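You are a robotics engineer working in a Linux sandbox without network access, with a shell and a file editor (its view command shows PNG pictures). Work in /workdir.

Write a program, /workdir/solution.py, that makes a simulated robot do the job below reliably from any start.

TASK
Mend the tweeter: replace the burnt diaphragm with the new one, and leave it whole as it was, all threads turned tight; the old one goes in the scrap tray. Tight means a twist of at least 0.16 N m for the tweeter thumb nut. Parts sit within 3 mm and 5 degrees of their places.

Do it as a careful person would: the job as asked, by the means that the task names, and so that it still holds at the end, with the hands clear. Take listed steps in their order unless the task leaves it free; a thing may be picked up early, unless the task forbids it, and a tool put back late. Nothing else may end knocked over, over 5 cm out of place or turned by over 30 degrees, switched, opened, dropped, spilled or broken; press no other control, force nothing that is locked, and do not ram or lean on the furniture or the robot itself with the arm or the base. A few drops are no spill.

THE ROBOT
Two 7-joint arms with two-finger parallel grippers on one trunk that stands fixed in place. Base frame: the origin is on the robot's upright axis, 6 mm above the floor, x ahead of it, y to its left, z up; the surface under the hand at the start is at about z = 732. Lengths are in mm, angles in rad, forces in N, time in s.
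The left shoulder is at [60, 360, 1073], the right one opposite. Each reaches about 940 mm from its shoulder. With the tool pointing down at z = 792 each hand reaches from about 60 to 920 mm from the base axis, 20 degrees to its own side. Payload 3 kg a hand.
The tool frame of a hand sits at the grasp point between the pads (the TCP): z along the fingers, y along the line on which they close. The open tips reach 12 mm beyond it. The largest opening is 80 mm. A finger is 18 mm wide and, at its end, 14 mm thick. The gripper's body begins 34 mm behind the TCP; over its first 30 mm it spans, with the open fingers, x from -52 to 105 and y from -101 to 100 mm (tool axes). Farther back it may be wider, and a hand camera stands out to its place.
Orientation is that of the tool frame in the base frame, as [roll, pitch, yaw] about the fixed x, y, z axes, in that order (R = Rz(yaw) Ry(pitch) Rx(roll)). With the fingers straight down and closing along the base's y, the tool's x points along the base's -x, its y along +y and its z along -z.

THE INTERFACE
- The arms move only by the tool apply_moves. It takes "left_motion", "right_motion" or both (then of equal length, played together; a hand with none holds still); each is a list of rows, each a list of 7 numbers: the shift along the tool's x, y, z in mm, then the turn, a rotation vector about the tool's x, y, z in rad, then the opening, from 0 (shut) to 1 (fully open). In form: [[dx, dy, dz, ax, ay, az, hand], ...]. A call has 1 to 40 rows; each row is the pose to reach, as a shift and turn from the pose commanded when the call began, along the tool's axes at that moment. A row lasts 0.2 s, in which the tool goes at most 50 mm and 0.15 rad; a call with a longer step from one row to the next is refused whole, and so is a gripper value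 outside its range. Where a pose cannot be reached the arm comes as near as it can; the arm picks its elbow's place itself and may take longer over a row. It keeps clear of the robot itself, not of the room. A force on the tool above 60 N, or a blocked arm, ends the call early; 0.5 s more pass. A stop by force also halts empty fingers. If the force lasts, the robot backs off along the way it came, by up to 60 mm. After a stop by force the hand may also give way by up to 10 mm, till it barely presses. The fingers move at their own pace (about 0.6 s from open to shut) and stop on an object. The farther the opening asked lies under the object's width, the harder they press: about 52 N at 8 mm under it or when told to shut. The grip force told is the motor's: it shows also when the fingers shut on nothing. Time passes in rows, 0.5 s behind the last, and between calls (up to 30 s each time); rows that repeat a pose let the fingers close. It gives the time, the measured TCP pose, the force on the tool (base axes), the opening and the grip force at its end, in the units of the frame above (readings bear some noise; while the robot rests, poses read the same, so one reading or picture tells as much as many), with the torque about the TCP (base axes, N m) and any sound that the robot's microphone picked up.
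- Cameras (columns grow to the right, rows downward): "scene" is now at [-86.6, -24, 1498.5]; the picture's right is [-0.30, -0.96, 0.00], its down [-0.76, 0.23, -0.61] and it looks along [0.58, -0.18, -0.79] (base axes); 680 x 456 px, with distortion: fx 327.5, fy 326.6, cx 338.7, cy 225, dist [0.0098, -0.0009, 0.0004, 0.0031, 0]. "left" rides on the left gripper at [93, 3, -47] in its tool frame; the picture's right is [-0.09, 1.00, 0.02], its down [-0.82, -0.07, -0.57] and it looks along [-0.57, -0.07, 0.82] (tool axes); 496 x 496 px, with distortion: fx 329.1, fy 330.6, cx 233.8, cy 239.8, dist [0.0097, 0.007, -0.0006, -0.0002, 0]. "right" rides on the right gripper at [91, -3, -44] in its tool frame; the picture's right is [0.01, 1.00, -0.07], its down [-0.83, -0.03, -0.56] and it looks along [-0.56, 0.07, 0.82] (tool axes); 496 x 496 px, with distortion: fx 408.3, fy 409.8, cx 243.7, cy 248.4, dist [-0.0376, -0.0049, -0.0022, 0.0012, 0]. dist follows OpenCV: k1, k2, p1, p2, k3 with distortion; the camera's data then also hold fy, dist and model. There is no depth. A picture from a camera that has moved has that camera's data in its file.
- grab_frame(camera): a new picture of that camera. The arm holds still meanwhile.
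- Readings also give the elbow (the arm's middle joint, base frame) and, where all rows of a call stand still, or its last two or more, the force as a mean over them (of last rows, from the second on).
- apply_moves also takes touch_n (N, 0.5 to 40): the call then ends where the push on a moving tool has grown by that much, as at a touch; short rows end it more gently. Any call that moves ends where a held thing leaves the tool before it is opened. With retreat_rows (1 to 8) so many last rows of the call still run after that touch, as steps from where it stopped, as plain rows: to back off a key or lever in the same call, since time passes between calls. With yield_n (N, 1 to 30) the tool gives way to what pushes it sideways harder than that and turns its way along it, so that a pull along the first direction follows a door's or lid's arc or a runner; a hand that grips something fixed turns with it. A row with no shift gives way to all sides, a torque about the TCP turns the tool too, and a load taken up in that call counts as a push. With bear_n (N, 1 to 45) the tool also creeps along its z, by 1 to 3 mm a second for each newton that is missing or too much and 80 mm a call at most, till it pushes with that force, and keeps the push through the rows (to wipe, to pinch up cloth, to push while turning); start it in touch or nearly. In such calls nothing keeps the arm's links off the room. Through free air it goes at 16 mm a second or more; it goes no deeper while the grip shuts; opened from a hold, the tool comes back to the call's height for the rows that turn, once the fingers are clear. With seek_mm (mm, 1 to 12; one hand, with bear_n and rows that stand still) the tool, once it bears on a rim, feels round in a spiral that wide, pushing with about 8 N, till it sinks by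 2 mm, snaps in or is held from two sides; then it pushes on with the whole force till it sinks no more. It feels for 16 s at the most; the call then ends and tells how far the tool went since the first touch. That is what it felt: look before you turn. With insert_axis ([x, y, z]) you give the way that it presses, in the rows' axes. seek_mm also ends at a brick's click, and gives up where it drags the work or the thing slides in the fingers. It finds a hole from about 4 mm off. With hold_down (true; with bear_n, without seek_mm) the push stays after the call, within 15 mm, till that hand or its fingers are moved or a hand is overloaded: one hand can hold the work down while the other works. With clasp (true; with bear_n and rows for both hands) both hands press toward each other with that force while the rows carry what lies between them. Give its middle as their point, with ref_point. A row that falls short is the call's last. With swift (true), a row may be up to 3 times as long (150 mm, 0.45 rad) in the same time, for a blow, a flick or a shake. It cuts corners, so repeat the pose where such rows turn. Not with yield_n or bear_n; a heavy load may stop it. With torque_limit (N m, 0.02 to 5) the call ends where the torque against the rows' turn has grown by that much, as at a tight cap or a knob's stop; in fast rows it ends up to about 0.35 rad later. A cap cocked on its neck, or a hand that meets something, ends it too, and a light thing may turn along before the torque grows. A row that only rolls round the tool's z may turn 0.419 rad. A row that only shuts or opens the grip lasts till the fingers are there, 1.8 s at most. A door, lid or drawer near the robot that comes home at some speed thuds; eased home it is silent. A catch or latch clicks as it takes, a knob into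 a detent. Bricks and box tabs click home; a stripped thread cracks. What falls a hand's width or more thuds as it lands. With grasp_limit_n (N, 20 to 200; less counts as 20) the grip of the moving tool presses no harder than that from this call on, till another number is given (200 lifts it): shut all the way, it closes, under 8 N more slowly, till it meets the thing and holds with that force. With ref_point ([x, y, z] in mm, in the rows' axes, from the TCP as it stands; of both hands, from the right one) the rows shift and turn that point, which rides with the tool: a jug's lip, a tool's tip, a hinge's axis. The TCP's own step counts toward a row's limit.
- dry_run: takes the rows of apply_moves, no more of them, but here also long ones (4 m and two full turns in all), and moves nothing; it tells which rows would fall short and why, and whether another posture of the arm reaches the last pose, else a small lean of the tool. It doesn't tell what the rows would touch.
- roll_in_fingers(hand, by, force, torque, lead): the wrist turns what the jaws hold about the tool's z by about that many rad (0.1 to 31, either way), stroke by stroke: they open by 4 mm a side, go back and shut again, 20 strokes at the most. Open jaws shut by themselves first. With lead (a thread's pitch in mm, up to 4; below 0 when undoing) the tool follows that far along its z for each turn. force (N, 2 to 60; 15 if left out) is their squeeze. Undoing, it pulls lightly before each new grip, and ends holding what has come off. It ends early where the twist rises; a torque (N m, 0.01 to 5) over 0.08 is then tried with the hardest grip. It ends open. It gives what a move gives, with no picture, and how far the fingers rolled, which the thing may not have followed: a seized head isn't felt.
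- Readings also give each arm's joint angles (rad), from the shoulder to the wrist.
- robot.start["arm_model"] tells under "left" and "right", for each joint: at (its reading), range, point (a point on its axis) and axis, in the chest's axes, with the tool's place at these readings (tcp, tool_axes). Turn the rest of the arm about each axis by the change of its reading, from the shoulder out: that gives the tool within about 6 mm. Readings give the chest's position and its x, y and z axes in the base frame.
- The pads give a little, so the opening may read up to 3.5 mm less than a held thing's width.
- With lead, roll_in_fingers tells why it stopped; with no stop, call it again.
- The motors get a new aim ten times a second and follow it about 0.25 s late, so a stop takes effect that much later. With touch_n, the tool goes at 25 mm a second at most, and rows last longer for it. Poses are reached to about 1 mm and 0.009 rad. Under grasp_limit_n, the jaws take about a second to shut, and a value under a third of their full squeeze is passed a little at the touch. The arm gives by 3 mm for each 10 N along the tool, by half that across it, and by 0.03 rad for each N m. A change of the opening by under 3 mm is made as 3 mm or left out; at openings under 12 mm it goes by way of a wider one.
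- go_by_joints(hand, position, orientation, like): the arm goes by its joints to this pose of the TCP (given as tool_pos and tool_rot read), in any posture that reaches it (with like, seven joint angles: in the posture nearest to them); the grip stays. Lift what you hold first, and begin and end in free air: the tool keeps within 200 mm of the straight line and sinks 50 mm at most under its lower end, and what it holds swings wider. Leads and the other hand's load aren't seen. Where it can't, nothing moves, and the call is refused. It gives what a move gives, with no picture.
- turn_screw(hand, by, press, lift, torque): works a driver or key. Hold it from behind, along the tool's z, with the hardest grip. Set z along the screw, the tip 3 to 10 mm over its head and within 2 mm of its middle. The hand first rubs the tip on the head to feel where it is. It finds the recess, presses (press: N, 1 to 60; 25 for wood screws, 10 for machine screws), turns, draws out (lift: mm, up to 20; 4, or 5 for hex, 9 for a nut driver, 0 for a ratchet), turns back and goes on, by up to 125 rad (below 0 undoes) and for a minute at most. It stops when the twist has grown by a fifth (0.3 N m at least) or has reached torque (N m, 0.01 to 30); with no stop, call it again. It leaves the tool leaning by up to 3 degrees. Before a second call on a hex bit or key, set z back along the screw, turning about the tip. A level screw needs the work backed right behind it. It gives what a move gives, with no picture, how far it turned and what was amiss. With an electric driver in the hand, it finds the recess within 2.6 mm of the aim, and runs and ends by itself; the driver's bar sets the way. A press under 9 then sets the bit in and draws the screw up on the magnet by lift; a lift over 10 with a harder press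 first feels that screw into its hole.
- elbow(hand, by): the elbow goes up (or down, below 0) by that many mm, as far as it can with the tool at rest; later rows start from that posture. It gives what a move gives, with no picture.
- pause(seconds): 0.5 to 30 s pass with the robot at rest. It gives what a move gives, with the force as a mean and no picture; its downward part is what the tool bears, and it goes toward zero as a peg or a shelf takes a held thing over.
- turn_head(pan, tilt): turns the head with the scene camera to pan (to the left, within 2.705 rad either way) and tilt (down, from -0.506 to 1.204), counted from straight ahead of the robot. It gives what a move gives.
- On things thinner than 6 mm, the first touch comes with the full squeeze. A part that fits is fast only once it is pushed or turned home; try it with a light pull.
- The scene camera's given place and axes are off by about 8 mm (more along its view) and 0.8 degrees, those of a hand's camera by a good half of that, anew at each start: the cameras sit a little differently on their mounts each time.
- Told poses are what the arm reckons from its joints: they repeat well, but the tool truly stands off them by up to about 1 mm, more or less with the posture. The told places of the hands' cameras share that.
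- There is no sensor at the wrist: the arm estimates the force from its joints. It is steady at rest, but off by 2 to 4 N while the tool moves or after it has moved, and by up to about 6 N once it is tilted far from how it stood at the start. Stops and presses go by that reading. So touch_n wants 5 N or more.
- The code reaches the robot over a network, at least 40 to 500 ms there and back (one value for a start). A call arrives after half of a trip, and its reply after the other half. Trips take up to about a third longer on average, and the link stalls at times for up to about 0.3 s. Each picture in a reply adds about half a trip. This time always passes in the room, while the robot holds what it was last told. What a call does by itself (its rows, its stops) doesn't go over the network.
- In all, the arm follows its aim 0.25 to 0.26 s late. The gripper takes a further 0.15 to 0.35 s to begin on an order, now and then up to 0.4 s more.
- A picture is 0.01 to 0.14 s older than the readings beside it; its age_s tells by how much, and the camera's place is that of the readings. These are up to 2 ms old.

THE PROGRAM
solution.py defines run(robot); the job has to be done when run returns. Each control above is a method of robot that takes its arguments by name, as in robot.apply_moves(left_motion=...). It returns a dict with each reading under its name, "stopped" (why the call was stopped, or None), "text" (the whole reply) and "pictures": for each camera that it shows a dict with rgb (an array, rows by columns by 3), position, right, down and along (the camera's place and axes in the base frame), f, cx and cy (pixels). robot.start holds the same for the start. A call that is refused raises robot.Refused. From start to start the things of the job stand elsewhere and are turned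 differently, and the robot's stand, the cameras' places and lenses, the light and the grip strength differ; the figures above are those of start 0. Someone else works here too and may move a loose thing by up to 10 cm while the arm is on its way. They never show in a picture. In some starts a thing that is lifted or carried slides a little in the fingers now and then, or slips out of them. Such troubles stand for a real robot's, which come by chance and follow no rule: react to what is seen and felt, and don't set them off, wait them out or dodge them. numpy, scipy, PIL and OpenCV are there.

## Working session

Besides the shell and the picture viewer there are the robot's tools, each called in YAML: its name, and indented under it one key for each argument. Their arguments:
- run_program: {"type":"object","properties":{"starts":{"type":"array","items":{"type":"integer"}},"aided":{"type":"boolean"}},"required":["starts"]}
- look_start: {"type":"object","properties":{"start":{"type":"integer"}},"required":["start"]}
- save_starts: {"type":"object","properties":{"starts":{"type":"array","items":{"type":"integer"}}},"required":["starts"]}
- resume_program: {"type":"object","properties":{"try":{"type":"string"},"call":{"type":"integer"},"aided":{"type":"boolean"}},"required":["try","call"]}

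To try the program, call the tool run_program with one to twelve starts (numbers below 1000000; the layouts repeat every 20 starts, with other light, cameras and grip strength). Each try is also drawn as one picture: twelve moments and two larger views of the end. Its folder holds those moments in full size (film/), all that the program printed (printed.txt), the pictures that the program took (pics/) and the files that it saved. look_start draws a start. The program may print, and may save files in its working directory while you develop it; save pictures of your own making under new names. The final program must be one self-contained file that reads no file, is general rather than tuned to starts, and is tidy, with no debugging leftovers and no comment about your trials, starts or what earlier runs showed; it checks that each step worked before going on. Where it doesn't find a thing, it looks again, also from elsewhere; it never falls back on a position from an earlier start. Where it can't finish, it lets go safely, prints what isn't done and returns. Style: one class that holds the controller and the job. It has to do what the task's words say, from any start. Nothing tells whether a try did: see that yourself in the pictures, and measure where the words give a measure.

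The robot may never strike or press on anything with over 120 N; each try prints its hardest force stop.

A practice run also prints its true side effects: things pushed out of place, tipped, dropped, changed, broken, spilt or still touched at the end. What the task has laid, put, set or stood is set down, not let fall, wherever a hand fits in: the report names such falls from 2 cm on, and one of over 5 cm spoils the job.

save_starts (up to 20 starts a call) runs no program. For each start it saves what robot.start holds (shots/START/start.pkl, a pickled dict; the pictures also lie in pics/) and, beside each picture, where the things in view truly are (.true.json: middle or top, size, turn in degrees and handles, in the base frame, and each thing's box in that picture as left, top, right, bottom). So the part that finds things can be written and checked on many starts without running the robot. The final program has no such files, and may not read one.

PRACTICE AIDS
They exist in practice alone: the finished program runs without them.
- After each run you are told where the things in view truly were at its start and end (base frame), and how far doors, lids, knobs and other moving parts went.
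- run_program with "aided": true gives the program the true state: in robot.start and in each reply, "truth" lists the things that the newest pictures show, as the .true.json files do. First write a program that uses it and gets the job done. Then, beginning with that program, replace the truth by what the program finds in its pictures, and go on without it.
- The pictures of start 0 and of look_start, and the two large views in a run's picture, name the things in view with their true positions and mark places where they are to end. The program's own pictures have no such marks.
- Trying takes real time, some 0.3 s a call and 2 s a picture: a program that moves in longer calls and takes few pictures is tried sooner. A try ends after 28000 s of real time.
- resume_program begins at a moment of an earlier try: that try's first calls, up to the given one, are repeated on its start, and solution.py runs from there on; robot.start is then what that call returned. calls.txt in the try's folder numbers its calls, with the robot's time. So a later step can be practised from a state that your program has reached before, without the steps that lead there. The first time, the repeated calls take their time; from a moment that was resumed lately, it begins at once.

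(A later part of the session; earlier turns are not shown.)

```bash
cd /workdir && cat src/c_vision.py
```

```text
# ---------------------------------------------------------------------------- poses
def pose(x=0.0, y=0.0, z=0.0, yaw=0.0, pitch=0.0, roll=0.0):
    out = np.eye(4)
    out[:3, :3] = Rotation.from_euler("xyz", [roll, pitch, yaw]).as_matrix()
    out[:3, 3] = x, y, z
    return out


def carried(by, points):
    """The points of a frame, seen from outside of it."""
    return np.asarray(points, float) @ by[:3, :3].T + by[:3, 3]


def heading(of):
    return np.arctan2(of[1, 0], of[0, 0])


def tilt(of):
    return np.arccos(np.clip(of[2, 2], -1, 1))


def apart(one, other):
    """The level distance between two poses."""
    return norm(one[:2, 3] - other[:2, 3])


def wrapped(angle, period=2 * np.pi):
    return (angle + period / 2) % period - period / 2


def lattice(xs, ys, zs):
    return np.stack(np.meshgrid(xs, ys, zs, indexing="ij"), axis=-1).reshape(-1, 3)


def spokes(count, first=0.0):
    angles = first + np.arange(count) * 2 * np.pi / count
    return np.stack([np.cos(angles), np.sin(angles), 0 * angles], axis=1)


# ---------------------------------------------------------------------------- pictures
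def ramp(values, low, high):
    return np.clip((values - low) / (high - low), 0, 1)


def make_view(picture):
    """A picture with its camera, its maps of colour and its maps of edges."""
    u, _, vt = np.linalg.svd(np.array([picture["right"], picture["down"], picture["along"]], float).T)
    camera = pose(*picture["position"])
    camera[:3, :3] = u @ vt
    rgb = np.asarray(picture["rgb"], np.float32)
    logs = np.log(cv2.GaussianBlur(rgb, (0, 0), 0.8) + 6)
    red, blue = logs[..., 0] - logs[..., 1], logs[..., 2] - logs[..., 1]
    yellow = ramp(-blue, 0.35, 0.6) * ramp(red, -0.2, -0.08) * ramp(-red, -0.65, -0.45)
    paints = {"cover": ramp(blue - red, 0.2, 0.4) * ramp(blue, 0.04, 0.14), "nut": yellow, "tray": yellow,
              "diaphragm": ramp(red, 0.25, 0.5) * ramp(blue + red, 0.0, 0.25)}
    tone = cv2.GaussianBlur(16 * np.sqrt(rgb + 4), (0, 0), 0.7)
    dy, dx = np.gradient(tone, axis=(0, 1))
    tensor = np.stack([dx * dx - dy * dy, 2 * dx * dy, dx * dx + dy * dy], axis=-1).sum(axis=2)
    return SimpleNamespace(
        camera=camera, logs=logs, paints=paints, tone=tone,
        grain=cv2.GaussianBlur(tensor[..., :2] / (tensor[..., 2:] + 25), (0, 0), 1.5),
        focal=np.array([picture["f"], picture.get("fy", picture["f"])]),
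        centre=np.array([picture["cx"], picture["cy"]]), dist=np.array(picture.get("dist", np.zeros(5)), float),
        clear=np.pad(np.ones((rgb.shape[0] - 6, rgb.shape[1] - 6), np.float32), 3))


def corrected(view, errors):
    """The view with the errors of its camera's pose (six numbers) and focal length (a share) put right."""
    return SimpleNamespace(**{**vars(view), "camera": view.camera @ pose(*errors[:6]),
                              "focal": view.focal * (1 + errors[6])})


def project(view, points):
    local = (np.asarray(points, float) - view.camera[:3, 3]) @ view.camera[:3, :3]
    depth = np.maximum(local[..., 2], 1.0)
    x, y = local[..., 0] / depth, local[..., 1] / depth
    r2 = np.minimum(x * x + y * y, 2.5)
    k1, k2, p1, p2, k3 = view.dist
    radial = 1 + r2 * (k1 + r2 * (k2 + r2 * k3)) + 2 * np.clip(p1 * y + p2 * x, -0.1, 0.1)
    return np.stack([x * radial + p2 * r2, y * radial + p1 * r2], axis=-1) * view.focal + view.centre


def sample(image, pixels):
    """The image at these pixels, zero outside of it."""
    flat = np.clip(pixels.reshape(-1, 2), -9, 9999).astype(np.float32)
    table = np.pad(flat, ((0, 1024 - len(flat) % 1024), (0, 0))).reshape(-1, 1024, 2)
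    values = cv2.remap(image, table, None, cv2.INTER_LINEAR)
    return values.reshape(-1, *image.shape[2:])[:len(flat)].reshape(*pixels.shape[:-1], *image.shape[2:])


def masked(view, blocks):
    """The view without the pixels that these convex bodies (lists of corners) cover."""
    clear = view.clear.copy()
    for corners in blocks:
        hull = cv2.convexHull(project(view, corners).astype(np.int32))
        cv2.fillConvexPoly(clear, hull, 0)
        cv2.polylines(clear, [hull], True, 0, 7)
    return SimpleNamespace(**{**vars(view), "clear": clear})


def finger_bodies(hand, gap):
    return [carried(hand, [(x, side * (gap / 2 + y), z) for z, *ys in levels for y in ys for x in (-10, 10)])
            for side in (-1, 1) for levels in (((-10, 0, 15), (10, 0, 18)), ((10, 0, 18), (28, 4, 30)))]


def bodies(name, at, scale):
    """A thing as convex bodies."""
    if name == "tray":
        return [carried(at, lattice([-TRAY_HALF, TRAY_HALF], [-TRAY_HALF, TRAY_HALF], [0, TRAY_RIM]))]
    return [carried(at, np.vstack([spokes(16) * part.radius + [part.x, 0, z] for z in (part.low, part.high)]) * scale)
            for part in SHAPES[kind_of(name)]]


# ---------------------------------------------------------------------------- fitting shapes
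# A scene is a list of (name of a shape, its pose); "others" is one whose shapes only stand in the way.
NO_SHIFT = np.zeros((1, 3))


def unhidden(points, eye, scene, scale):
    """Which of the points no drum of the scene hides from the eye."""
    seen = np.ones(len(points), bool)
    for name, at in scene:
        back = inv(at)
        start = carried(back, points) / scale
        way = carried(back, eye) / scale - start
        way /= norm(way, axis=1, keepdims=True)
        level = way[:, 0] ** 2 + way[:, 1] ** 2 + 1e-12
        for part in SHAPES[kind_of(name)]:
            off = start[:, :2] - [part.x, 0]
            middle = -(off * way[:, :2]).sum(axis=1) / level
            half = np.sqrt(np.maximum(middle ** 2 - ((off ** 2).sum(axis=1) - part.radius ** 2) / level, 0))
            ends = (np.array([[part.low], [part.high]]) - start[:, 2]) / (way[:, 2] + 1e-12)
            enter = np.maximum(np.maximum(middle - half, ends.min(axis=0)), 0)
            seen &= np.minimum(middle + half, ends.max(axis=0)) - enter < 0.7
    return seen


def outline(view, scene, index, scale):
    """Points on the visible edges of one shape (in its own frame), and the edges' normals in the picture."""
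    name, at = scene[index]
    eye = carried(inv(at), view.camera[:3, 3]) / scale
    points, tangents = [], []
    for part in SHAPES[kind_of(name)]:
        for mark, radius, z in (("t", part.radius, part.high), ("b", part.radius, part.low),
                                ("h", part.bore, part.high), ("h", part.bore, part.low)):
            if mark in part.edges:
                rays = spokes(int(10 + 2 * radius), -heading(at))
                points.append(rays * radius + [part.x, 0, z])
                tangents.append(np.cross([0, 0, 1], rays))
        away = np.hypot(eye[0] - part.x, eye[1])
        if "s" in part.edges and away > 1.3 * part.radius:
            heights = np.arange(part.low + 1, part.high - 0.5, 1.3)[:, None] * [0, 0, 1]
            for side in (-1, 1):
                angle = np.arctan2(eye[1], eye[0] - part.x) + side * np.arccos(part.radius / away)
                points.append(heights + [part.x + part.radius * np.cos(angle), part.radius * np.sin(angle), 0])
                tangents.append(0 * heights + [0, 0, 1])
    points, tangents = np.vstack(points), np.vstack(tangents)
    world = carried(at, points * scale)
    along = project(view, carried(at, (points + 0.1 * tangents) * scale)) - project(view, world)
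    normals = along[:, ::-1] * [1, -1] / (norm(along, axis=1, keepdims=True) + 1e-9)
    seen = unhidden(world, view.camera[:3, 3], scene, scale)
    return points[seen], normals[seen]


def nearest_edges(view, pixels, normals, reach):
    """For each pixel the distance along its normal to the likeliest edge, and how sure that edge is."""
    steps = np.arange(-reach - 1, reach + 1.01, 0.5)
    line = pixels[:, None] + steps[:, None] * normals[:, None]
    aside = (normals[:, ::-1] * [1, -1])[:, None]
    tones = sum(sample(view.tone, line + shift * aside) for shift in (-1, 0, 1)) / 3
    slope = norm(tones[:, 2:] - tones[:, :-2], axis=2)
    before, here, after = slope[:, :-2], slope[:, 1:-1], slope[:, 2:]
    merit = np.sqrt(here) * (here >= before) * (here > after) * np.exp(-0.7 * (steps[2:-2] / reach) ** 2)
    best = np.arange(len(pixels)), merit.argmax(axis=1)
    a, b, c = before[best], here[best], after[best]
    distance = steps[2:-2][best[1]] + 0.25 * np.clip((c - a) / np.maximum(2 * b - a - c, 1e-6), -1, 1)
    return distance, ramp(b, 2.5, 9.0) * (merit[best] > 0)


def fit(views, build, spread, others=()):
    """Adjust the numbers of build(numbers) -> (scene, scale), from zero on, till its edges lie on the views'.

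    spread tells how large each number may be.  Gives the numbers and, for each shape, the share
    of its edges that was found.
    """
    numbers = np.zeros(len(spread))
    steps = np.diag(spread)[np.flatnonzero(spread)]

    def misses(values):
        scene, scale = build(values)
        return np.concatenate([((project(view, carried(scene[index][1], points * scale)) - goals) * normals).sum(axis=1)
                               for view, index, points, normals, goals in lines])

    for reach in (7, 4, 3, 2):
        scene, scale = build(numbers)
        lines, marks = [], []
        for view, index in product(views, range(len(scene))):
            points, normals = outline(view, [*scene, *others], index, scale)
            pixels = project(view, carried(scene[index][1], points * scale))
            distance, sure = nearest_edges(view, pixels, normals, reach)
            lines.append((view, index, points, normals, pixels + distance[:, None] * normals))
            marks.append([sure, sample(view.clear, pixels) > 0.99, np.full(len(points), index)])
        sure, shown, owner = np.hstack(marks)
        miss = misses(numbers)
        slopes = np.array([(misses(numbers + 1e-3 * step) - miss) / 1e-3 for step in steps])
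        for _ in range(4):
            weighted = slopes * sure * shown / (1 + (miss / (0.3 * reach)) ** 2) / 2
            numbers -= steps.T @ np.linalg.solve(weighted @ slopes.T + np.eye(len(steps)),
                                                 weighted @ miss + steps @ numbers / (steps ** 2).sum(axis=1))
            miss = misses(numbers)
    owned = shown * (owner == np.arange(len(scene))[:, None])
    return numbers, owned @ ((sure > 0.05) & (np.abs(miss) < 1.4)) / np.maximum(owned.sum(axis=1), 20 * len(views))


def skin(view, scene, index, scale):
    """The visible painted points of one shape, in the base frame."""
    name, at = scene[index]
    rings = [np.empty((0, 3))]
    for part in SHAPES[kind_of(name)]:
        if part.painted:
            rays = spokes(int(8 + part.radius), -heading(at))
            rings += [rays * (part.radius - 2.5) + [part.x, 0, z] for z in (part.low, part.high)]
            rings.append(rays * part.radius + [part.x, 0, (part.low + part.high) / 2])
    world = carried(at, np.vstack(rings) * scale)
    return world[unhidden(world, view.camera[:3, 3], scene, scale)]


def painted_share(view, scene, index, scale, shifts=NO_SHIFT):
    """The share of one shape that shows its own colour, for each shift of it."""
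    pixels = project(view, skin(view, scene, index, scale) + shifts[:, None])
    if not pixels.size:
        return np.zeros(len(shifts))
    paint, clear = sample(view.paints[kind_of(scene[index][0])], pixels), sample(view.clear, pixels)
    return (paint * clear).sum(axis=1) / np.maximum(clear.sum(axis=1), 0.4 * clear.shape[1])


def likeness(view, scene, scale, shifts=NO_SHIFT, others=()):
    """How well edges and colours agree with the view, for each shift of the scene."""
    edges, colours = [], []
    for index, (_, at) in enumerate(scene):
        points, normals = outline(view, [*scene, *others], index, scale)
        pixels = project(view, carried(at, points * scale) + shifts[:, None])
        doubled = np.stack([normals[:, 0] ** 2 - normals[:, 1] ** 2, 2 * normals.prod(axis=1)], axis=1)
        edges.append((sample(view.grain, pixels) * doubled).sum(axis=2) * sample(view.clear, pixels))
        colours.append(painted_share(view, [*scene, *others], index, scale, shifts))
    edges = np.hstack(edges)
    return edges.sum(axis=1) / max(edges.shape[1], 50) + 0.4 * np.mean(colours, axis=0)


def placed(parts, at):
    return [(name, at @ within) for name, within in parts.items()]


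def search(view, parts, guess, scale, reach, swing=0.0):
    """The likeliest pose of a group of shapes within reach and swing of the guess, and its likeness."""
    steps = np.arange(-reach, reach + 0.1, 1.5)
    grid = lattice(steps, steps, [0.0]) @ guess[:3, :3].T
    shifted = pose(*grid[likeness(view, placed(parts, guess), scale, grid).argmax()]) @ guess
    turns = np.linspace(-swing, swing, 2 * int(swing / 0.04) + 1)
    merits = [likeness(view, placed(parts, shifted @ pose(yaw=turn)), scale)[0] - 0.003 * abs(turn) for turn in turns]
    return shifted @ pose(yaw=turns[np.argmax(merits)]), max(merits)


def locate(views, name, middles, scale, others):
    """The pose of a part that lies in any way with its middle near one of these points, or None."""
    foot = pose(z=-BULKS[kind_of(name)].middle * scale)

    def merit(at, shifts=NO_SHIFT):
        return sum(likeness(view, [(name, at @ foot)], scale, shifts, others) for view in views)

    def refined(at):
        if name == "cover":
            at = max((at @ pose(yaw=spin) for spin in np.arange(0, np.pi, 0.08)), key=merit)
        numbers, shares = fit(views, lambda n: ([(name, at @ pose(*n) @ foot)], scale),
                              [3, 3, 3, 0.1 * (name == "cover"), 0.15, 0.15], others)
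        return merit(at @ pose(*numbers))[0], shares[0], at @ pose(*numbers)

    trials, centre = [], middles.mean(axis=0)
    for roll in np.linspace(0, np.pi, 13):
        for yaw in np.linspace(0, 2 * np.pi, int(22 * np.sin(roll)) + 1, endpoint=False):
            merits = merit(pose(*centre, yaw, 0, roll), middles - centre)
            trials.append((merits.max(), 0, pose(*middles[merits.argmax()], yaw, 0, roll)))
    for kept in (12, 8, 3, 1):
        trials = [refined(at) for _, _, at in sorted(trials, key=lambda trial: -trial[0])[:kept]]
    _, share, at = trials[0]
    paint = np.median([painted_share(view, [(name, at @ foot), *others], 0, scale) for view in views])
    return at @ foot if share > 0.6 and paint > 0.3 else None


def shiny_side(views, at, scale):
    """Of a diaphragm's face that the views show best: whether it is the top of this pose, and whether it is bright."""
    middle = at @ pose(z=BULKS["diaphragm"].middle * scale)
    eyes = [carried(inv(middle), view.camera[:3, 3]) for view in views]
    view, eye = max(zip(views, eyes), key=lambda pair: abs(pair[1][2]) / norm(pair[1]))
    face = middle @ pose(z=np.sign(eye[2]) * BULKS["diaphragm"].middle * scale)
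    dome, rim = (np.median(sample(view.logs, project(view, carried(face, spokes(24) * radius * scale))), axis=0)
                 for radius in (7, 21))
    return eye[2] > 0, dome[1] > rim[0] - 0.6


def whole_tweeter(view, guess, swing):
    """The whole tweeter's pose and scale as they seem in an uncalibrated view, or None."""
    def parts(scale, rises=(0, 0)):
        nuts = {nut: pose(x * scale, 0, EAR * scale + rise) for (nut, x), rise in zip(NUTS.items(), rises)}
        return {"magnet": pose(), "cover": pose(), **nuts}

    def build(numbers):
        return placed(parts(scale + numbers[4], numbers[5:]), at @ pose(*numbers[:4])), scale + numbers[4]

    trials = [(*search(view, dict.fromkeys(("magnet", "cover"), pose()), guess, scale, 27), scale)
              for scale in np.arange(0.88, 1.35, 0.04)]
    at, _, scale = max(trials, key=lambda trial: trial[1])
    at, _ = search(view, parts(scale), at, scale, 1.5, swing)
    numbers, shares = fit([view], build, [3, 3, 0, 0.1, 0.05, 1, 1])
    return (at @ pose(*numbers[:4]), scale + numbers[4]) if shares.mean() > 0.55 else None
```

```bash
cd /workdir && sed -n 1,450p src/e_job.py
```

```text
# ---------------------------------------------------------------------------- the hand
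# The "hand" frame is the tool frame turned upright: z up when the fingers point down, y along the
# line on which they close, x away from the camera.
DOWN = np.diag([-1.0, 1.0, -1.0, 1.0])
SHOULDER = np.array([60.0, -360.0])
PALM = np.vstack([lattice(np.linspace(-45, 52, 13), np.linspace(-101, 101, 25), [34]),
                  lattice(np.linspace(-110, -45, 9), np.linspace(-25, 25, 7), [28]),
                  lattice([52], np.linspace(-101, 101, 13), np.linspace(50, 110, 5)),
                  lattice([75], np.linspace(-60, 60, 5), np.linspace(130, 280, 6))])


def fingertips(opening):
    return lattice(np.linspace(-9, 9, 5), np.linspace(-1, 1, 21) * (opening / 2 + 16), [-12])


def lowest(hand, points):
    return carried(hand, points)[:, 2].min()


def azimuth(at):
    x, y = at[:2, 3] - SHOULDER
    return np.arctan2(y, x)


def easy_yaw(at, yaw=None, period=2 * np.pi):
    """The yaw in the middle of the wrist's range at a place, or the nearest to it that is whole periods from yaw."""
    middle = azimuth(at) + 0.7
    return middle if yaw is None else middle + wrapped(yaw - middle, period)


def wrist_strain(hand):
    """About how far the last joint is from the middle of its range; leaning sideways turns it too."""
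    lean_left = hand[:2, 2] @ [-np.sin(azimuth(hand)), np.cos(azimuth(hand))]
    return abs(wrapped(heading(hand) - easy_yaw(hand)) - 1.6 * lean_left)


def line(start, goal, step):
    """The hand's poses after start on the straight way to goal, at most so many mm and a row's turn apart."""
    ends = []
    for at in (start, goal):
        roll, pitch, yaw = Rotation.from_matrix(at[:3, :3]).as_euler("xyz")
        ends.append(np.array([*at[:3, 3], easy_yaw(at, yaw), pitch, roll]))
    way = ends[1] - ends[0]
    count = int(max(norm(way[:3]) / step, np.abs(way[3:]).sum() / 0.14)) + 1
    return [pose(*numbers) for numbers in np.linspace(*ends, count + 1)[1:]]


# ---------------------------------------------------------------------------- the controller and the job
TRAVEL = 125.0      # height of the empty hand over the plate, for moving about and looking
CARRY = 70.0        # height of a carried part's foot over the plate
SKIM = 38.0         # and over the bench, on its way into the tray
STROKE = 1.6        # how far the fingers can turn a nut and stay clear of the cover's neck
UNDO, DO_UP = 1, -1
TIGHT = 0.2         # N m; the job's 0.16 and a margin for the reading's error
TOUCH = 8           # N
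PRESSES = 10, 14    # how far the arm is sent down on a gripped nut: at first, and once the tweeter has turned along


class Setback(Exception):
    """A step did not go as it should and has to be taken up again."""


class TweeterRepair:
    """Moves the right hand, keeps track of where the parts are, and does the job step by step."""

    def __init__(self, robot):
        self.robot = robot
        self.opening = 80.0                     # asked of the fingers
        self.press = PRESSES[0]
        self.lens = np.zeros(7)                 # errors of the hand camera
        self.scale, self.bench = 1.1, 735.0     # first guesses, till they are measured
        self.mat = None                         # the cells of the work mat
        self.magnet = self.home = None          # pose of the magnet's plate: now, and as it was found
        self.seen = None                        # the latest measurement of the tweeter
        self.fitted = {}                        # parts on the magnet, with their poses on it
        self.loose = {}                         # other things, with their poses
        self.dropped = {}                       # parts that fell, with the places over which they did
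        self.misses = []                        # grasps that did not work
        self.held = None                        # the part in the fingers
        self.note(robot.start)

    # ------------------------------------------------------------------------ moving
    def note(self, reply):
        """Take over the readings of a reply, and notice when the held part is gone."""
        self.hand = pose(*reply["right_tool_pos"], *reply["right_tool_rot"][::-1]) @ DOWN
        self.gap, self.joints = reply["right_finger_gap"], reply["right_joint angles"]
        self.twist = reply["right_moment"][2]
        if self.held and (self.gap < self.held.gap - 5 or "left the tool" in (reply["stopped"] or "")):
            name, self.held = self.held.name, None
            self.dropped[name] = self.hand[:2, 3]
            raise Setback(f"the {name} slipped from the fingers")

    def play(self, poses, openings=None, **options):
        """One call through poses that count from the hand's present one.  Tells whether a touch ended it."""
        openings = openings or [self.opening] * len(poses)
        tools = [DOWN @ at @ DOWN for at in poses]
        rows = [[*at[:3, 3], *Rotation.from_matrix(at[:3, :3]).as_rotvec(), min(opening / 80, 1)]
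                for at, opening in zip(tools, openings)]
        reply = self.robot.apply_moves(right_motion=np.array(rows).tolist(), **options)
        self.opening = openings[-1]
        self.note(reply)
        if reply["stopped"] and not {"touch_n", "seek_mm"} & set(options):
            raise Setback(f"the arm was {reply['stopped']}")
        return bool(reply["stopped"])

    def move(self, goal, step=30.0, via=(), **options):
        """Take the hand to a pose in straight lines, by so many mm a row.  Tells whether a touch stopped it."""
        path = [self.hand]
        for at in (*via, goal):
            path += line(path[-1], at, step)
        rows = 5 if step > 10 else 40
        for first in range(0, len(path) - 1, rows):
            start, *rest = path[first:first + rows + 1]
            if step > 10:
                self.tuck_elbow(start, rest[-1])
            if self.play([inv(start) @ at for at in rest], **options):
                return True
        return False

    def tuck_elbow(self, at, toward):
        """Left to itself the elbow wanders outward, where a wall may be: in free air, bring it back in."""
        first, second, _, fourth, _, sixth, seventh = self.joints
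        stretch = norm(toward[:2, 3] - SHOULDER) - 0.55 * (toward[2, 3] - 900)
        wanted = max(azimuth(toward), 0) * ramp(stretch, 400, 550)
        if abs(first - wanted) > 0.3 and at[2, 3] > max(self.aloft(at)[2, 3] - 8, self.bench + 100) and tilt(at) < 0.3:
            with suppress(self.robot.Refused):
                self.note(self.robot.go_by_joints(
                    hand="right", position=at[:3, 3].tolist(),
                    orientation=Rotation.from_matrix((at @ DOWN)[:3, :3]).as_euler("xyz").tolist(),
                    like=[float(angle) for angle in (wanted, second, azimuth(at) - wanted, fourth, 0, sixth, seventh)]))

    def grip(self, opening, **options):
        self.play([pose()] * 2, [opening] * 2, **options)

    def aloft(self, at):
        """The upright pose at the height for moving about, over this one.

        The old diaphragm is kept just clear of what stands there, so that it cannot fall far into the tray.
        """
        if not self.held:
            return pose(*at[:2, 3], self.bench + PLATE * self.scale + TRAVEL, heading(at))
        name = self.held.name
        down = pose(*at[:2, 3], self.bench + self.grasp_height(name), heading(at))
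        if name != "old diaphragm":
            return pose(z=PLATE * self.scale + CARRY) @ down
        points = carried(down, np.vstack([PALM, fingertips(self.gap), *bodies(name, self.held.pose, self.scale)]))
        return pose(z=max(SKIM, 12 - headroom(points - [0, 0, self.bench], self.heights(name), 13))) @ down

    def rise(self, more=0.0):
        climb = self.aloft(self.hand)[2, 3] + more - self.hand[2, 3]
        if climb > 5:
            self.move(pose(z=climb) @ self.hand, 20)

    def travel(self, over):
        """Take the hand over a pose, nowhere lower than the height for moving about."""
        self.rise()
        *via, goal = line(self.hand, self.aloft(over), 29)
        self.move(goal, via=[pose(z=max(self.aloft(at)[2, 3] - at[2, 3], 0)) @ at for at in via])

    def sink(self, goal, short):
        """Take on the goal's lean up in the air, then go down till so many mm over it."""
        over = self.aloft(goal)[2, 3] - goal[2, 3]
        self.move(pose(z=over) @ goal)
        self.move(pose(z=min(short, over)) @ goal, 20)

    def feel_down(self, goal, beyond):
        """Lower the hand slowly till something is touched; gives how far over the goal it then is."""
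        self.move(pose(z=-beyond) @ goal, 0.7, touch_n=TOUCH)
        return self.hand[2, 3] - goal[2, 3]

    def let_go(self):
        self.held = None
        if self.opening == 0:
            self.grip(self.gap + 9)

    # ------------------------------------------------------------------------ room on the bench
    def things(self, without=None):
        return [(name, at) for name, at in [*placed(self.fitted, self.magnet), *self.loose.items()] if name != without]

    def heights(self, without):
        """A map of how high things stand over the bench.  Behind and beside the mat a slope is assumed."""
        columns = self.mat.any(axis=0)
        behind_front = np.maximum.accumulate(self.mat | ~columns, axis=0)
        heights = 1.7 * CELL * ndimage.distance_transform_edt(~self.mat) * behind_front
        open_side = ~np.maximum.accumulate(columns[::-1])[::-1]
        heights[:, open_side] = np.minimum(heights[:, open_side] / 3, 60)
        for name, at in self.things(without):
            if name == "tray":
                out = square_out(at) - TRAY_HALF
                heights = np.where(out < 0, np.where(out < -12, TRAY_FLOOR, TRAY_RIM), heights)
                continue
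            for corners in bodies(name, at, self.scale):
                middle = corners.mean(axis=0)
                covered = away_from(middle) < norm((corners - middle)[:, :2], axis=1).max() + 1
                heights = np.maximum(heights, covered * (corners[:, 2].max() - self.bench))
        return heights

    def roomiest(self, hands, costs, opening, name):
        """Of these poses of the hand at a part, the one that keeps best clear of other things, at a low cost."""
        points = np.array([carried(hand, np.vstack([PALM, fingertips(opening)])) for hand in hands]) - [0, 0, self.bench]
        heights = self.heights(name)
        merits = sum(weight * headroom(points, heights, span) for span, weight in ((1, 1.0), (5, 0.15), (9, 0.05)))
        return hands[np.argmax(merits - costs)]

    def parking_merits(self, name):
        """A map of how good a place is for a part: with bare mat all round, and handy."""
        room = CELL * ndimage.distance_transform_edt(self.mat & (self.heights(name) == 0))
        from_front = CELL * np.cumsum(self.mat, axis=0)
        handy = (-0.15 * np.abs(away_from(self.magnet[:3, 3]) - 190) + 0.1 * np.minimum(from_front, 200)
                 - 0.5 * np.maximum(np.abs(away_from(SHOULDER) - 540) - 190, 0)
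                 - 0.5 * np.maximum(SHOULDER[1] + 90 - CELLS[..., 1], 0))
        if name == "cover":
            return np.minimum(room, 100) + handy - 500 * (room < 65)
        if "cover" in self.fitted:
            room = np.minimum(room, away_from(best_cell(np.minimum(room, 100) + handy)) - 55)
        return np.minimum(room, 70) + handy - 500 * (room < 45)

    def parking_pose(self):
        """The hand's pose that puts the held part on a free place, as upright as the bench lets the hand lean."""
        name, leans = self.held.name, []
        for pitch in np.arange(-0.7, 1.21, 0.02):
            hand = pose(pitch=pitch)
            corners = np.vstack(bodies(name, hand @ self.held.pose, self.scale))
            foot = corners[:, 2].min()
            drop = max(foot + 2 - lowest(hand, np.vstack([PALM, fingertips(0)])), 0)
            if drop < 7:
                leans.append((tilt(hand @ self.held.pose) + 0.01 * drop,
                              pose(-corners[:, 0].mean(), 0, self.bench + drop - foot) @ hand))
        hand = min(leans, key=lambda lean: lean[0])[1]
        leaning = (1.2, 0.8, 0.4) if hand[0, 2] > 0 else (-1.1, -0.8)
        turns = (0, -0.8, 0.8, 1.6) if tilt(self.held.pose) < 0.4 else leaning
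        merits, places = self.parking_merits(name)[::4, ::4].ravel(), CELLS[::4, ::4].reshape(-1, 2)
        choices = list(product(np.argsort(-merits)[:150], enumerate(turns)))
        return self.roomiest(
            [pose(*places[index], 0, easy_yaw(pose(*places[index])) + turn) @ hand for index, (_, turn) in choices],
            [0.2 * rank - 0.1 * merits[index] for index, (rank, _) in choices], self.width(name) + 14, name)

    # ------------------------------------------------------------------------ seeing
    def snap(self):
        """A view of the hand camera as it is told, without the fingers."""
        view = make_view(self.robot.grab_frame(camera="right")["pictures"]["right"])
        view.clear = masked(corrected(view, self.lens), finger_bodies(self.hand, self.gap)).clear
        return view

    def look(self):
        """A calibrated view past the fingers and past what they hold, which is measured on the way."""
        view = corrected(self.snap(), self.lens)
        if not self.held:
            return view
        self.see_held(view)
        return masked(view, bodies(self.held.name, self.hand @ self.held.pose, 1.03 * self.scale))

    def sweep(self, sideways):
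        """Take the hand across the mat, high up, looking ahead or sideways; yields at each place from which to look."""
        cells = CELLS[self.mat]
        x, y = min(np.percentile(cells[:, 0], 55 if sideways else 30), 660), cells[:, 1].mean()
        self.rise(40)
        for aside in (-130, 0, 150):
            self.move(pose(x, max(y + aside, SHOULDER[1] + 60), self.bench + 340, 1.5 * sideways, 0.25), 40)
            yield

    def seat(self, name, rise=0.0):
        """Where a part belongs on the magnet."""
        return pose(NUTS[name] * self.scale, 0, EAR * self.scale + rise) if name in NUTS else pose(z=rise)

    def rise_of(self, name):
        return self.fitted[name][2, 3] - self.seat(name)[2, 3]

    def calibrate(self, place):
        """Look at the tweeter from several sides, to learn its pose and scale, the bench and the camera's errors."""
        at, views, seen = pose(*place, self.bench + PLATE * self.scale), [], []
        for yaw, *stand in ((0, -70, 0, 230, 0, 0), (-0.3, -58, 0, 120, 0, -0.4), (0, 25, 45, 135, 0, 0),
                            (0.4, 13, -30, 135, 0, 0.25), (2.6, 0, 30, 125, 0, 0), (1.3, -45, -20, 100, 0, 0)):
            self.move(pose(*at[:3, 3], yaw) @ pose(*stand))
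            views.append(self.snap())
            seen.append(whole_tweeter(views[-1], at, 0.2 if seen else np.pi / 2))
            if not seen[-1]:
                return False
            at = seen[-1][0]
        marks = np.vstack([spokes(4) * 50, [[0, 0, 42]]])
        prior = np.array([*at[:3, 3], heading(at), seen[0][1], *np.zeros(7)])
        spread = np.array([20, 20, 20, 0.2, 0.2, 4, 4, 4, 0.008, 0.008, 0.008, 0.01])

        def misses(values):
            points = carried(pose(*values[:4]), marks * values[4])
            pixels = np.array([project(corrected(view, values[5:]), points) for view in views])
            return np.concatenate([(pixels - goals).ravel(), (values - prior) / spread])

        numbers = prior
        for _ in range(2):
            better = [corrected(view, numbers[5:]) for view in views]
            if numbers is not prior:
                seen = [whole_tweeter(view, pose(*numbers[:4]), 0) for view in better]
            if not all(seen):
                return False
            goals = [project(view, carried(at, marks * scale)) for view, (at, scale) in zip(better, seen)]
            numbers = least_squares(misses, numbers, x_scale=spread).x
        if misses(numbers).std() > 1.5:
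            return False
        self.magnet = self.home = pose(*numbers[:4])
        self.scale, self.lens, self.bench = numbers[4], numbers[5:], numbers[2] - PLATE * numbers[4]
        self.fitted = {name: self.seat(name) for name in ("magnet", "old diaphragm", "cover", *NUTS)}
        return True

    def see_tweeter(self, view, guess=None, nut=None):
        """Measure the magnet and the parts on it.  From the place at a nut, that nut's height is searched for.

        Gives the magnet's pose, the parts' poses on it and the shares of their edges that show, or None.
        """
        guess, parts = self.magnet if guess is None else guess, dict(self.fitted)
        if nut:
            stud = self.seat(nut)
            guess = search(view, dict(placed(parts, inv(stud))), guess @ stud, self.scale, 0, 1.0)[0] @ inv(stud)
        at, _ = search(view, parts, guess, self.scale, 30)
        at, _ = search(view, parts, at, self.scale, 1.5, min(0.3 + apart(at, self.magnet) / 10, 0.3 if nut else np.pi))
        if nut:
            rises = np.arange(-1, 18, 0.4)
            merits = likeness(view, [(nut, at @ self.seat(nut))], self.scale, rises[:, None] * [0, 0, 1])
            parts[nut] = self.seat(nut, rises[merits.argmax()])
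        slack = {"magnet": [0, 0, 0], "cover": [0.3, 0.3, 0], "diaphragm": [1, 1, 0], "nut": [0.1, 0.1, 1]}
        spread = np.concatenate([[2, 2, 1, 0.03, 0.005, 0.005] if nut else [2, 2, 0, 0.03, 0, 0],
                                 *(slack[kind_of(name)] for name in parts)])

        def shifted(numbers):
            return {name: parts[name] @ pose(*shift) for name, shift in zip(parts, numbers[6:].reshape(-1, 3))}

        numbers, shares = fit([view], lambda n: (placed(shifted(n), at @ pose(*n[:6])), self.scale), spread)
        shares = dict(zip(parts, shares))
        if shares["magnet"] + shares.get("cover", shares["magnet"]) < 1.1:
            return None
        at = at @ pose(*numbers[:6])
        return SimpleNamespace(pose=pose(*at[:2, 3], guess[2, 3], heading(at)), parts=shifted(numbers), shares=shares)

    def in_the_way(self, name):
        return [(other, at) for other, at in self.things(name) if other != "tray"]

    def see_loose(self, view, name, guess):
        """The pose of a loose thing that lies as the guess does and near it, or None."""
        if name == "tray":
            return tray_in(view, self.bench)
        level, others = pose(*guess[:3, 3]), self.in_the_way(name)
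        parts = {name: inv(level) @ guess}
        level, _ = search(view, parts, level, self.scale, 27, np.pi / 2 if name == "cover" else 0)
        numbers, shares = fit([view], lambda n: (placed(parts, level @ pose(*n)), self.scale),
                              [2, 2, 0, 0.05 * (name == "cover")], others)
        scene = placed(parts, level @ pose(*numbers))
        if shares[0] < (0.72 if name in NUTS else 0.6) or painted_share(view, scene + others, 0, self.scale)[0] < 0.25:
            return None
        return scene[0][1]

    def see_held(self, view):
        """Follow the held part where it has slid or swung between the pads."""
        held, pads = self.held, self.hand @ pose(roll=np.pi / 2)
        parts = {held.name: pose(roll=-np.pi / 2) @ held.pose}
        for reach, swing in ((12, 0.5), (4.5, 0.12)):
            pads, _ = search(view, parts, pads, held.scale, reach, swing)
        numbers, shares = fit([view], lambda n: (placed(parts, pads @ pose(*n)), held.scale),
                              [2, 2, 0.3, 0.05, 0.03 * (held.name == "cover"), 0])
        now = inv(self.hand) @ pads @ pose(*numbers) @ parts[held.name]
        change = inv(held.pose) @ now
        if shares[0] > 0.55 and (norm(change[:3, 3]) > 0.8 or tilt(change) > 0.03 or abs(heading(change)) > 0.015):
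            held.pose = now

    def without_lookalikes(self, view, name):
        """The view without the other things that have this one's colour."""
        kinds = (kind_of(name), "tray") if name in NUTS else (kind_of(name),)
        return masked(view, [1.1 * corners - 0.1 * corners.mean(axis=0) for other, at in self.things(name)
                             if kind_of(other) in kinds for corners in bodies(other, at, self.scale)])

    def likely_places(self, views, name):
        """Where the views show a thing's colour (the magnet's edges), as (view, place), the likeliest first."""
        bulk, found = BULKS[kind_of(name)], []
        for view in views:
            edges = ramp(norm(view.grain, axis=-1), 0.05, 0.3)
            paint = {**view.paints, "tweeter": view.paints["cover"], "magnet": edges}[kind_of(name)]
            chart = from_above(view, paint * view.clear, self.bench + bulk.middle * self.scale)
            found += [(merit, view, place) for merit, place in blobs(chart, bulk.radius * self.scale, self.mat)]
        return [(view, place) for _, view, place in sorted(found, key=lambda entry: -entry[0])]

    def spot(self, name, view, guess):
        """Note where a loose thing or the magnet is, if the view shows it near the guess."""
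        if name == "magnet":
            seen = self.see_tweeter(view, guess)
            if seen:
                if apart(seen.pose, self.magnet) > 20:      # not the hand's doing, so that is its place now
                    self.home = seen.pose
                self.magnet, self.seen = seen.pose, seen
                self.fitted.update({nut: self.seat(nut, seen.parts[nut][2, 3] - EAR * self.scale)
                                    for nut in NUTS if seen.shares.get(nut, 0) > 0.5})
            return bool(seen)
        at = self.see_loose(view, name, guess)
        twins = [there for other, there in self.things(name) if kind_of(other) == kind_of(name)]
        if at is None or any(apart(at, there) < 12 for there in twins):
            return False
        self.loose[name] = at
        return True

    def spot_anywhere(self, name, views):
        level = pose(z=self.magnet[2, 3], yaw=heading(self.magnet)) if name == "magnet" else pose(z=self.bench)
        return any(self.spot(name, view, pose(*place) @ level) for view, place in self.likely_places(views, name))

    def inspect(self, name, place):
        """Look round a place from three sides for a part that may lie in any way, and note its pose."""
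        inland = CELL * ndimage.distance_transform_edt(self.mat) > 45
        over, views = pose(*best_cell(1000 * inland - away_from(place))), []
        self.rise()
        self.opening = 80.0
        for turn in (-1.2, 0.0, 1.2):
            self.move(self.aloft(over @ pose(yaw=easy_yaw(over) + turn)) @ pose(x=-15, z=45))
            views.append(self.look())
        others, steps = self.in_the_way(name), np.arange(-9, 10, 3.0)
        plain = [self.without_lookalikes(view, name) for view in views]
        regions = [middle + lattice(steps, steps, steps - 4)
                   for middle in lumps(plain, name, [*place, self.bench], self.scale, others, self.mat)]
        if name in NUTS and "tray" in self.loose and apart(self.loose["tray"], pose(*place)) < 60:
            steps = np.arange(-45, 46, 3.0)     # there a nut does not show by its colour
            regions.append(carried(self.loose["tray"], lattice(steps, steps, TRAY_FLOOR + np.array([9, 13, 17]))))
        trials = (locate(views, name, region, self.scale, others) for region in regions)
        at = next((at for at in trials if at is not None), None)
        if at is None:
            return False
        if kind_of(name) == "diaphragm":
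            top, bright = shiny_side(views, at, self.scale)
            if bright and name == "old diaphragm":
                return False
            if top != bright if name == "new diaphragm" else at[2, 2] < 0:
                at = at @ pose(z=2 * BULKS["diaphragm"].middle * self.scale, pitch=np.pi)
        self.loose[name] = at
        return True

    def hunt(self, name):
        """Search for a thing: where it fell, if it did, and then all over the mat, from two sides."""
        self.loose.pop(name, None)
        if name in self.dropped and self.inspect(name, self.dropped.pop(name)):
            return
        for sideways in (False, True):
            views = [self.without_lookalikes(self.look(), name) for _ in self.sweep(sideways)]
            if name in ("magnet", "tray"):
                if self.spot_anywhere(name, views):
                    return
                continue
            places = []
            for _, place in self.likely_places(views, name):
                if len(places) < 3 and all(norm(place - other) > 50 for other in places):
                    places.append(place)
            if name in NUTS and "tray" in self.loose:
                places.insert(1, self.loose["tray"][:2, 3])
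            if any(self.inspect(name, place) for place in places):
```

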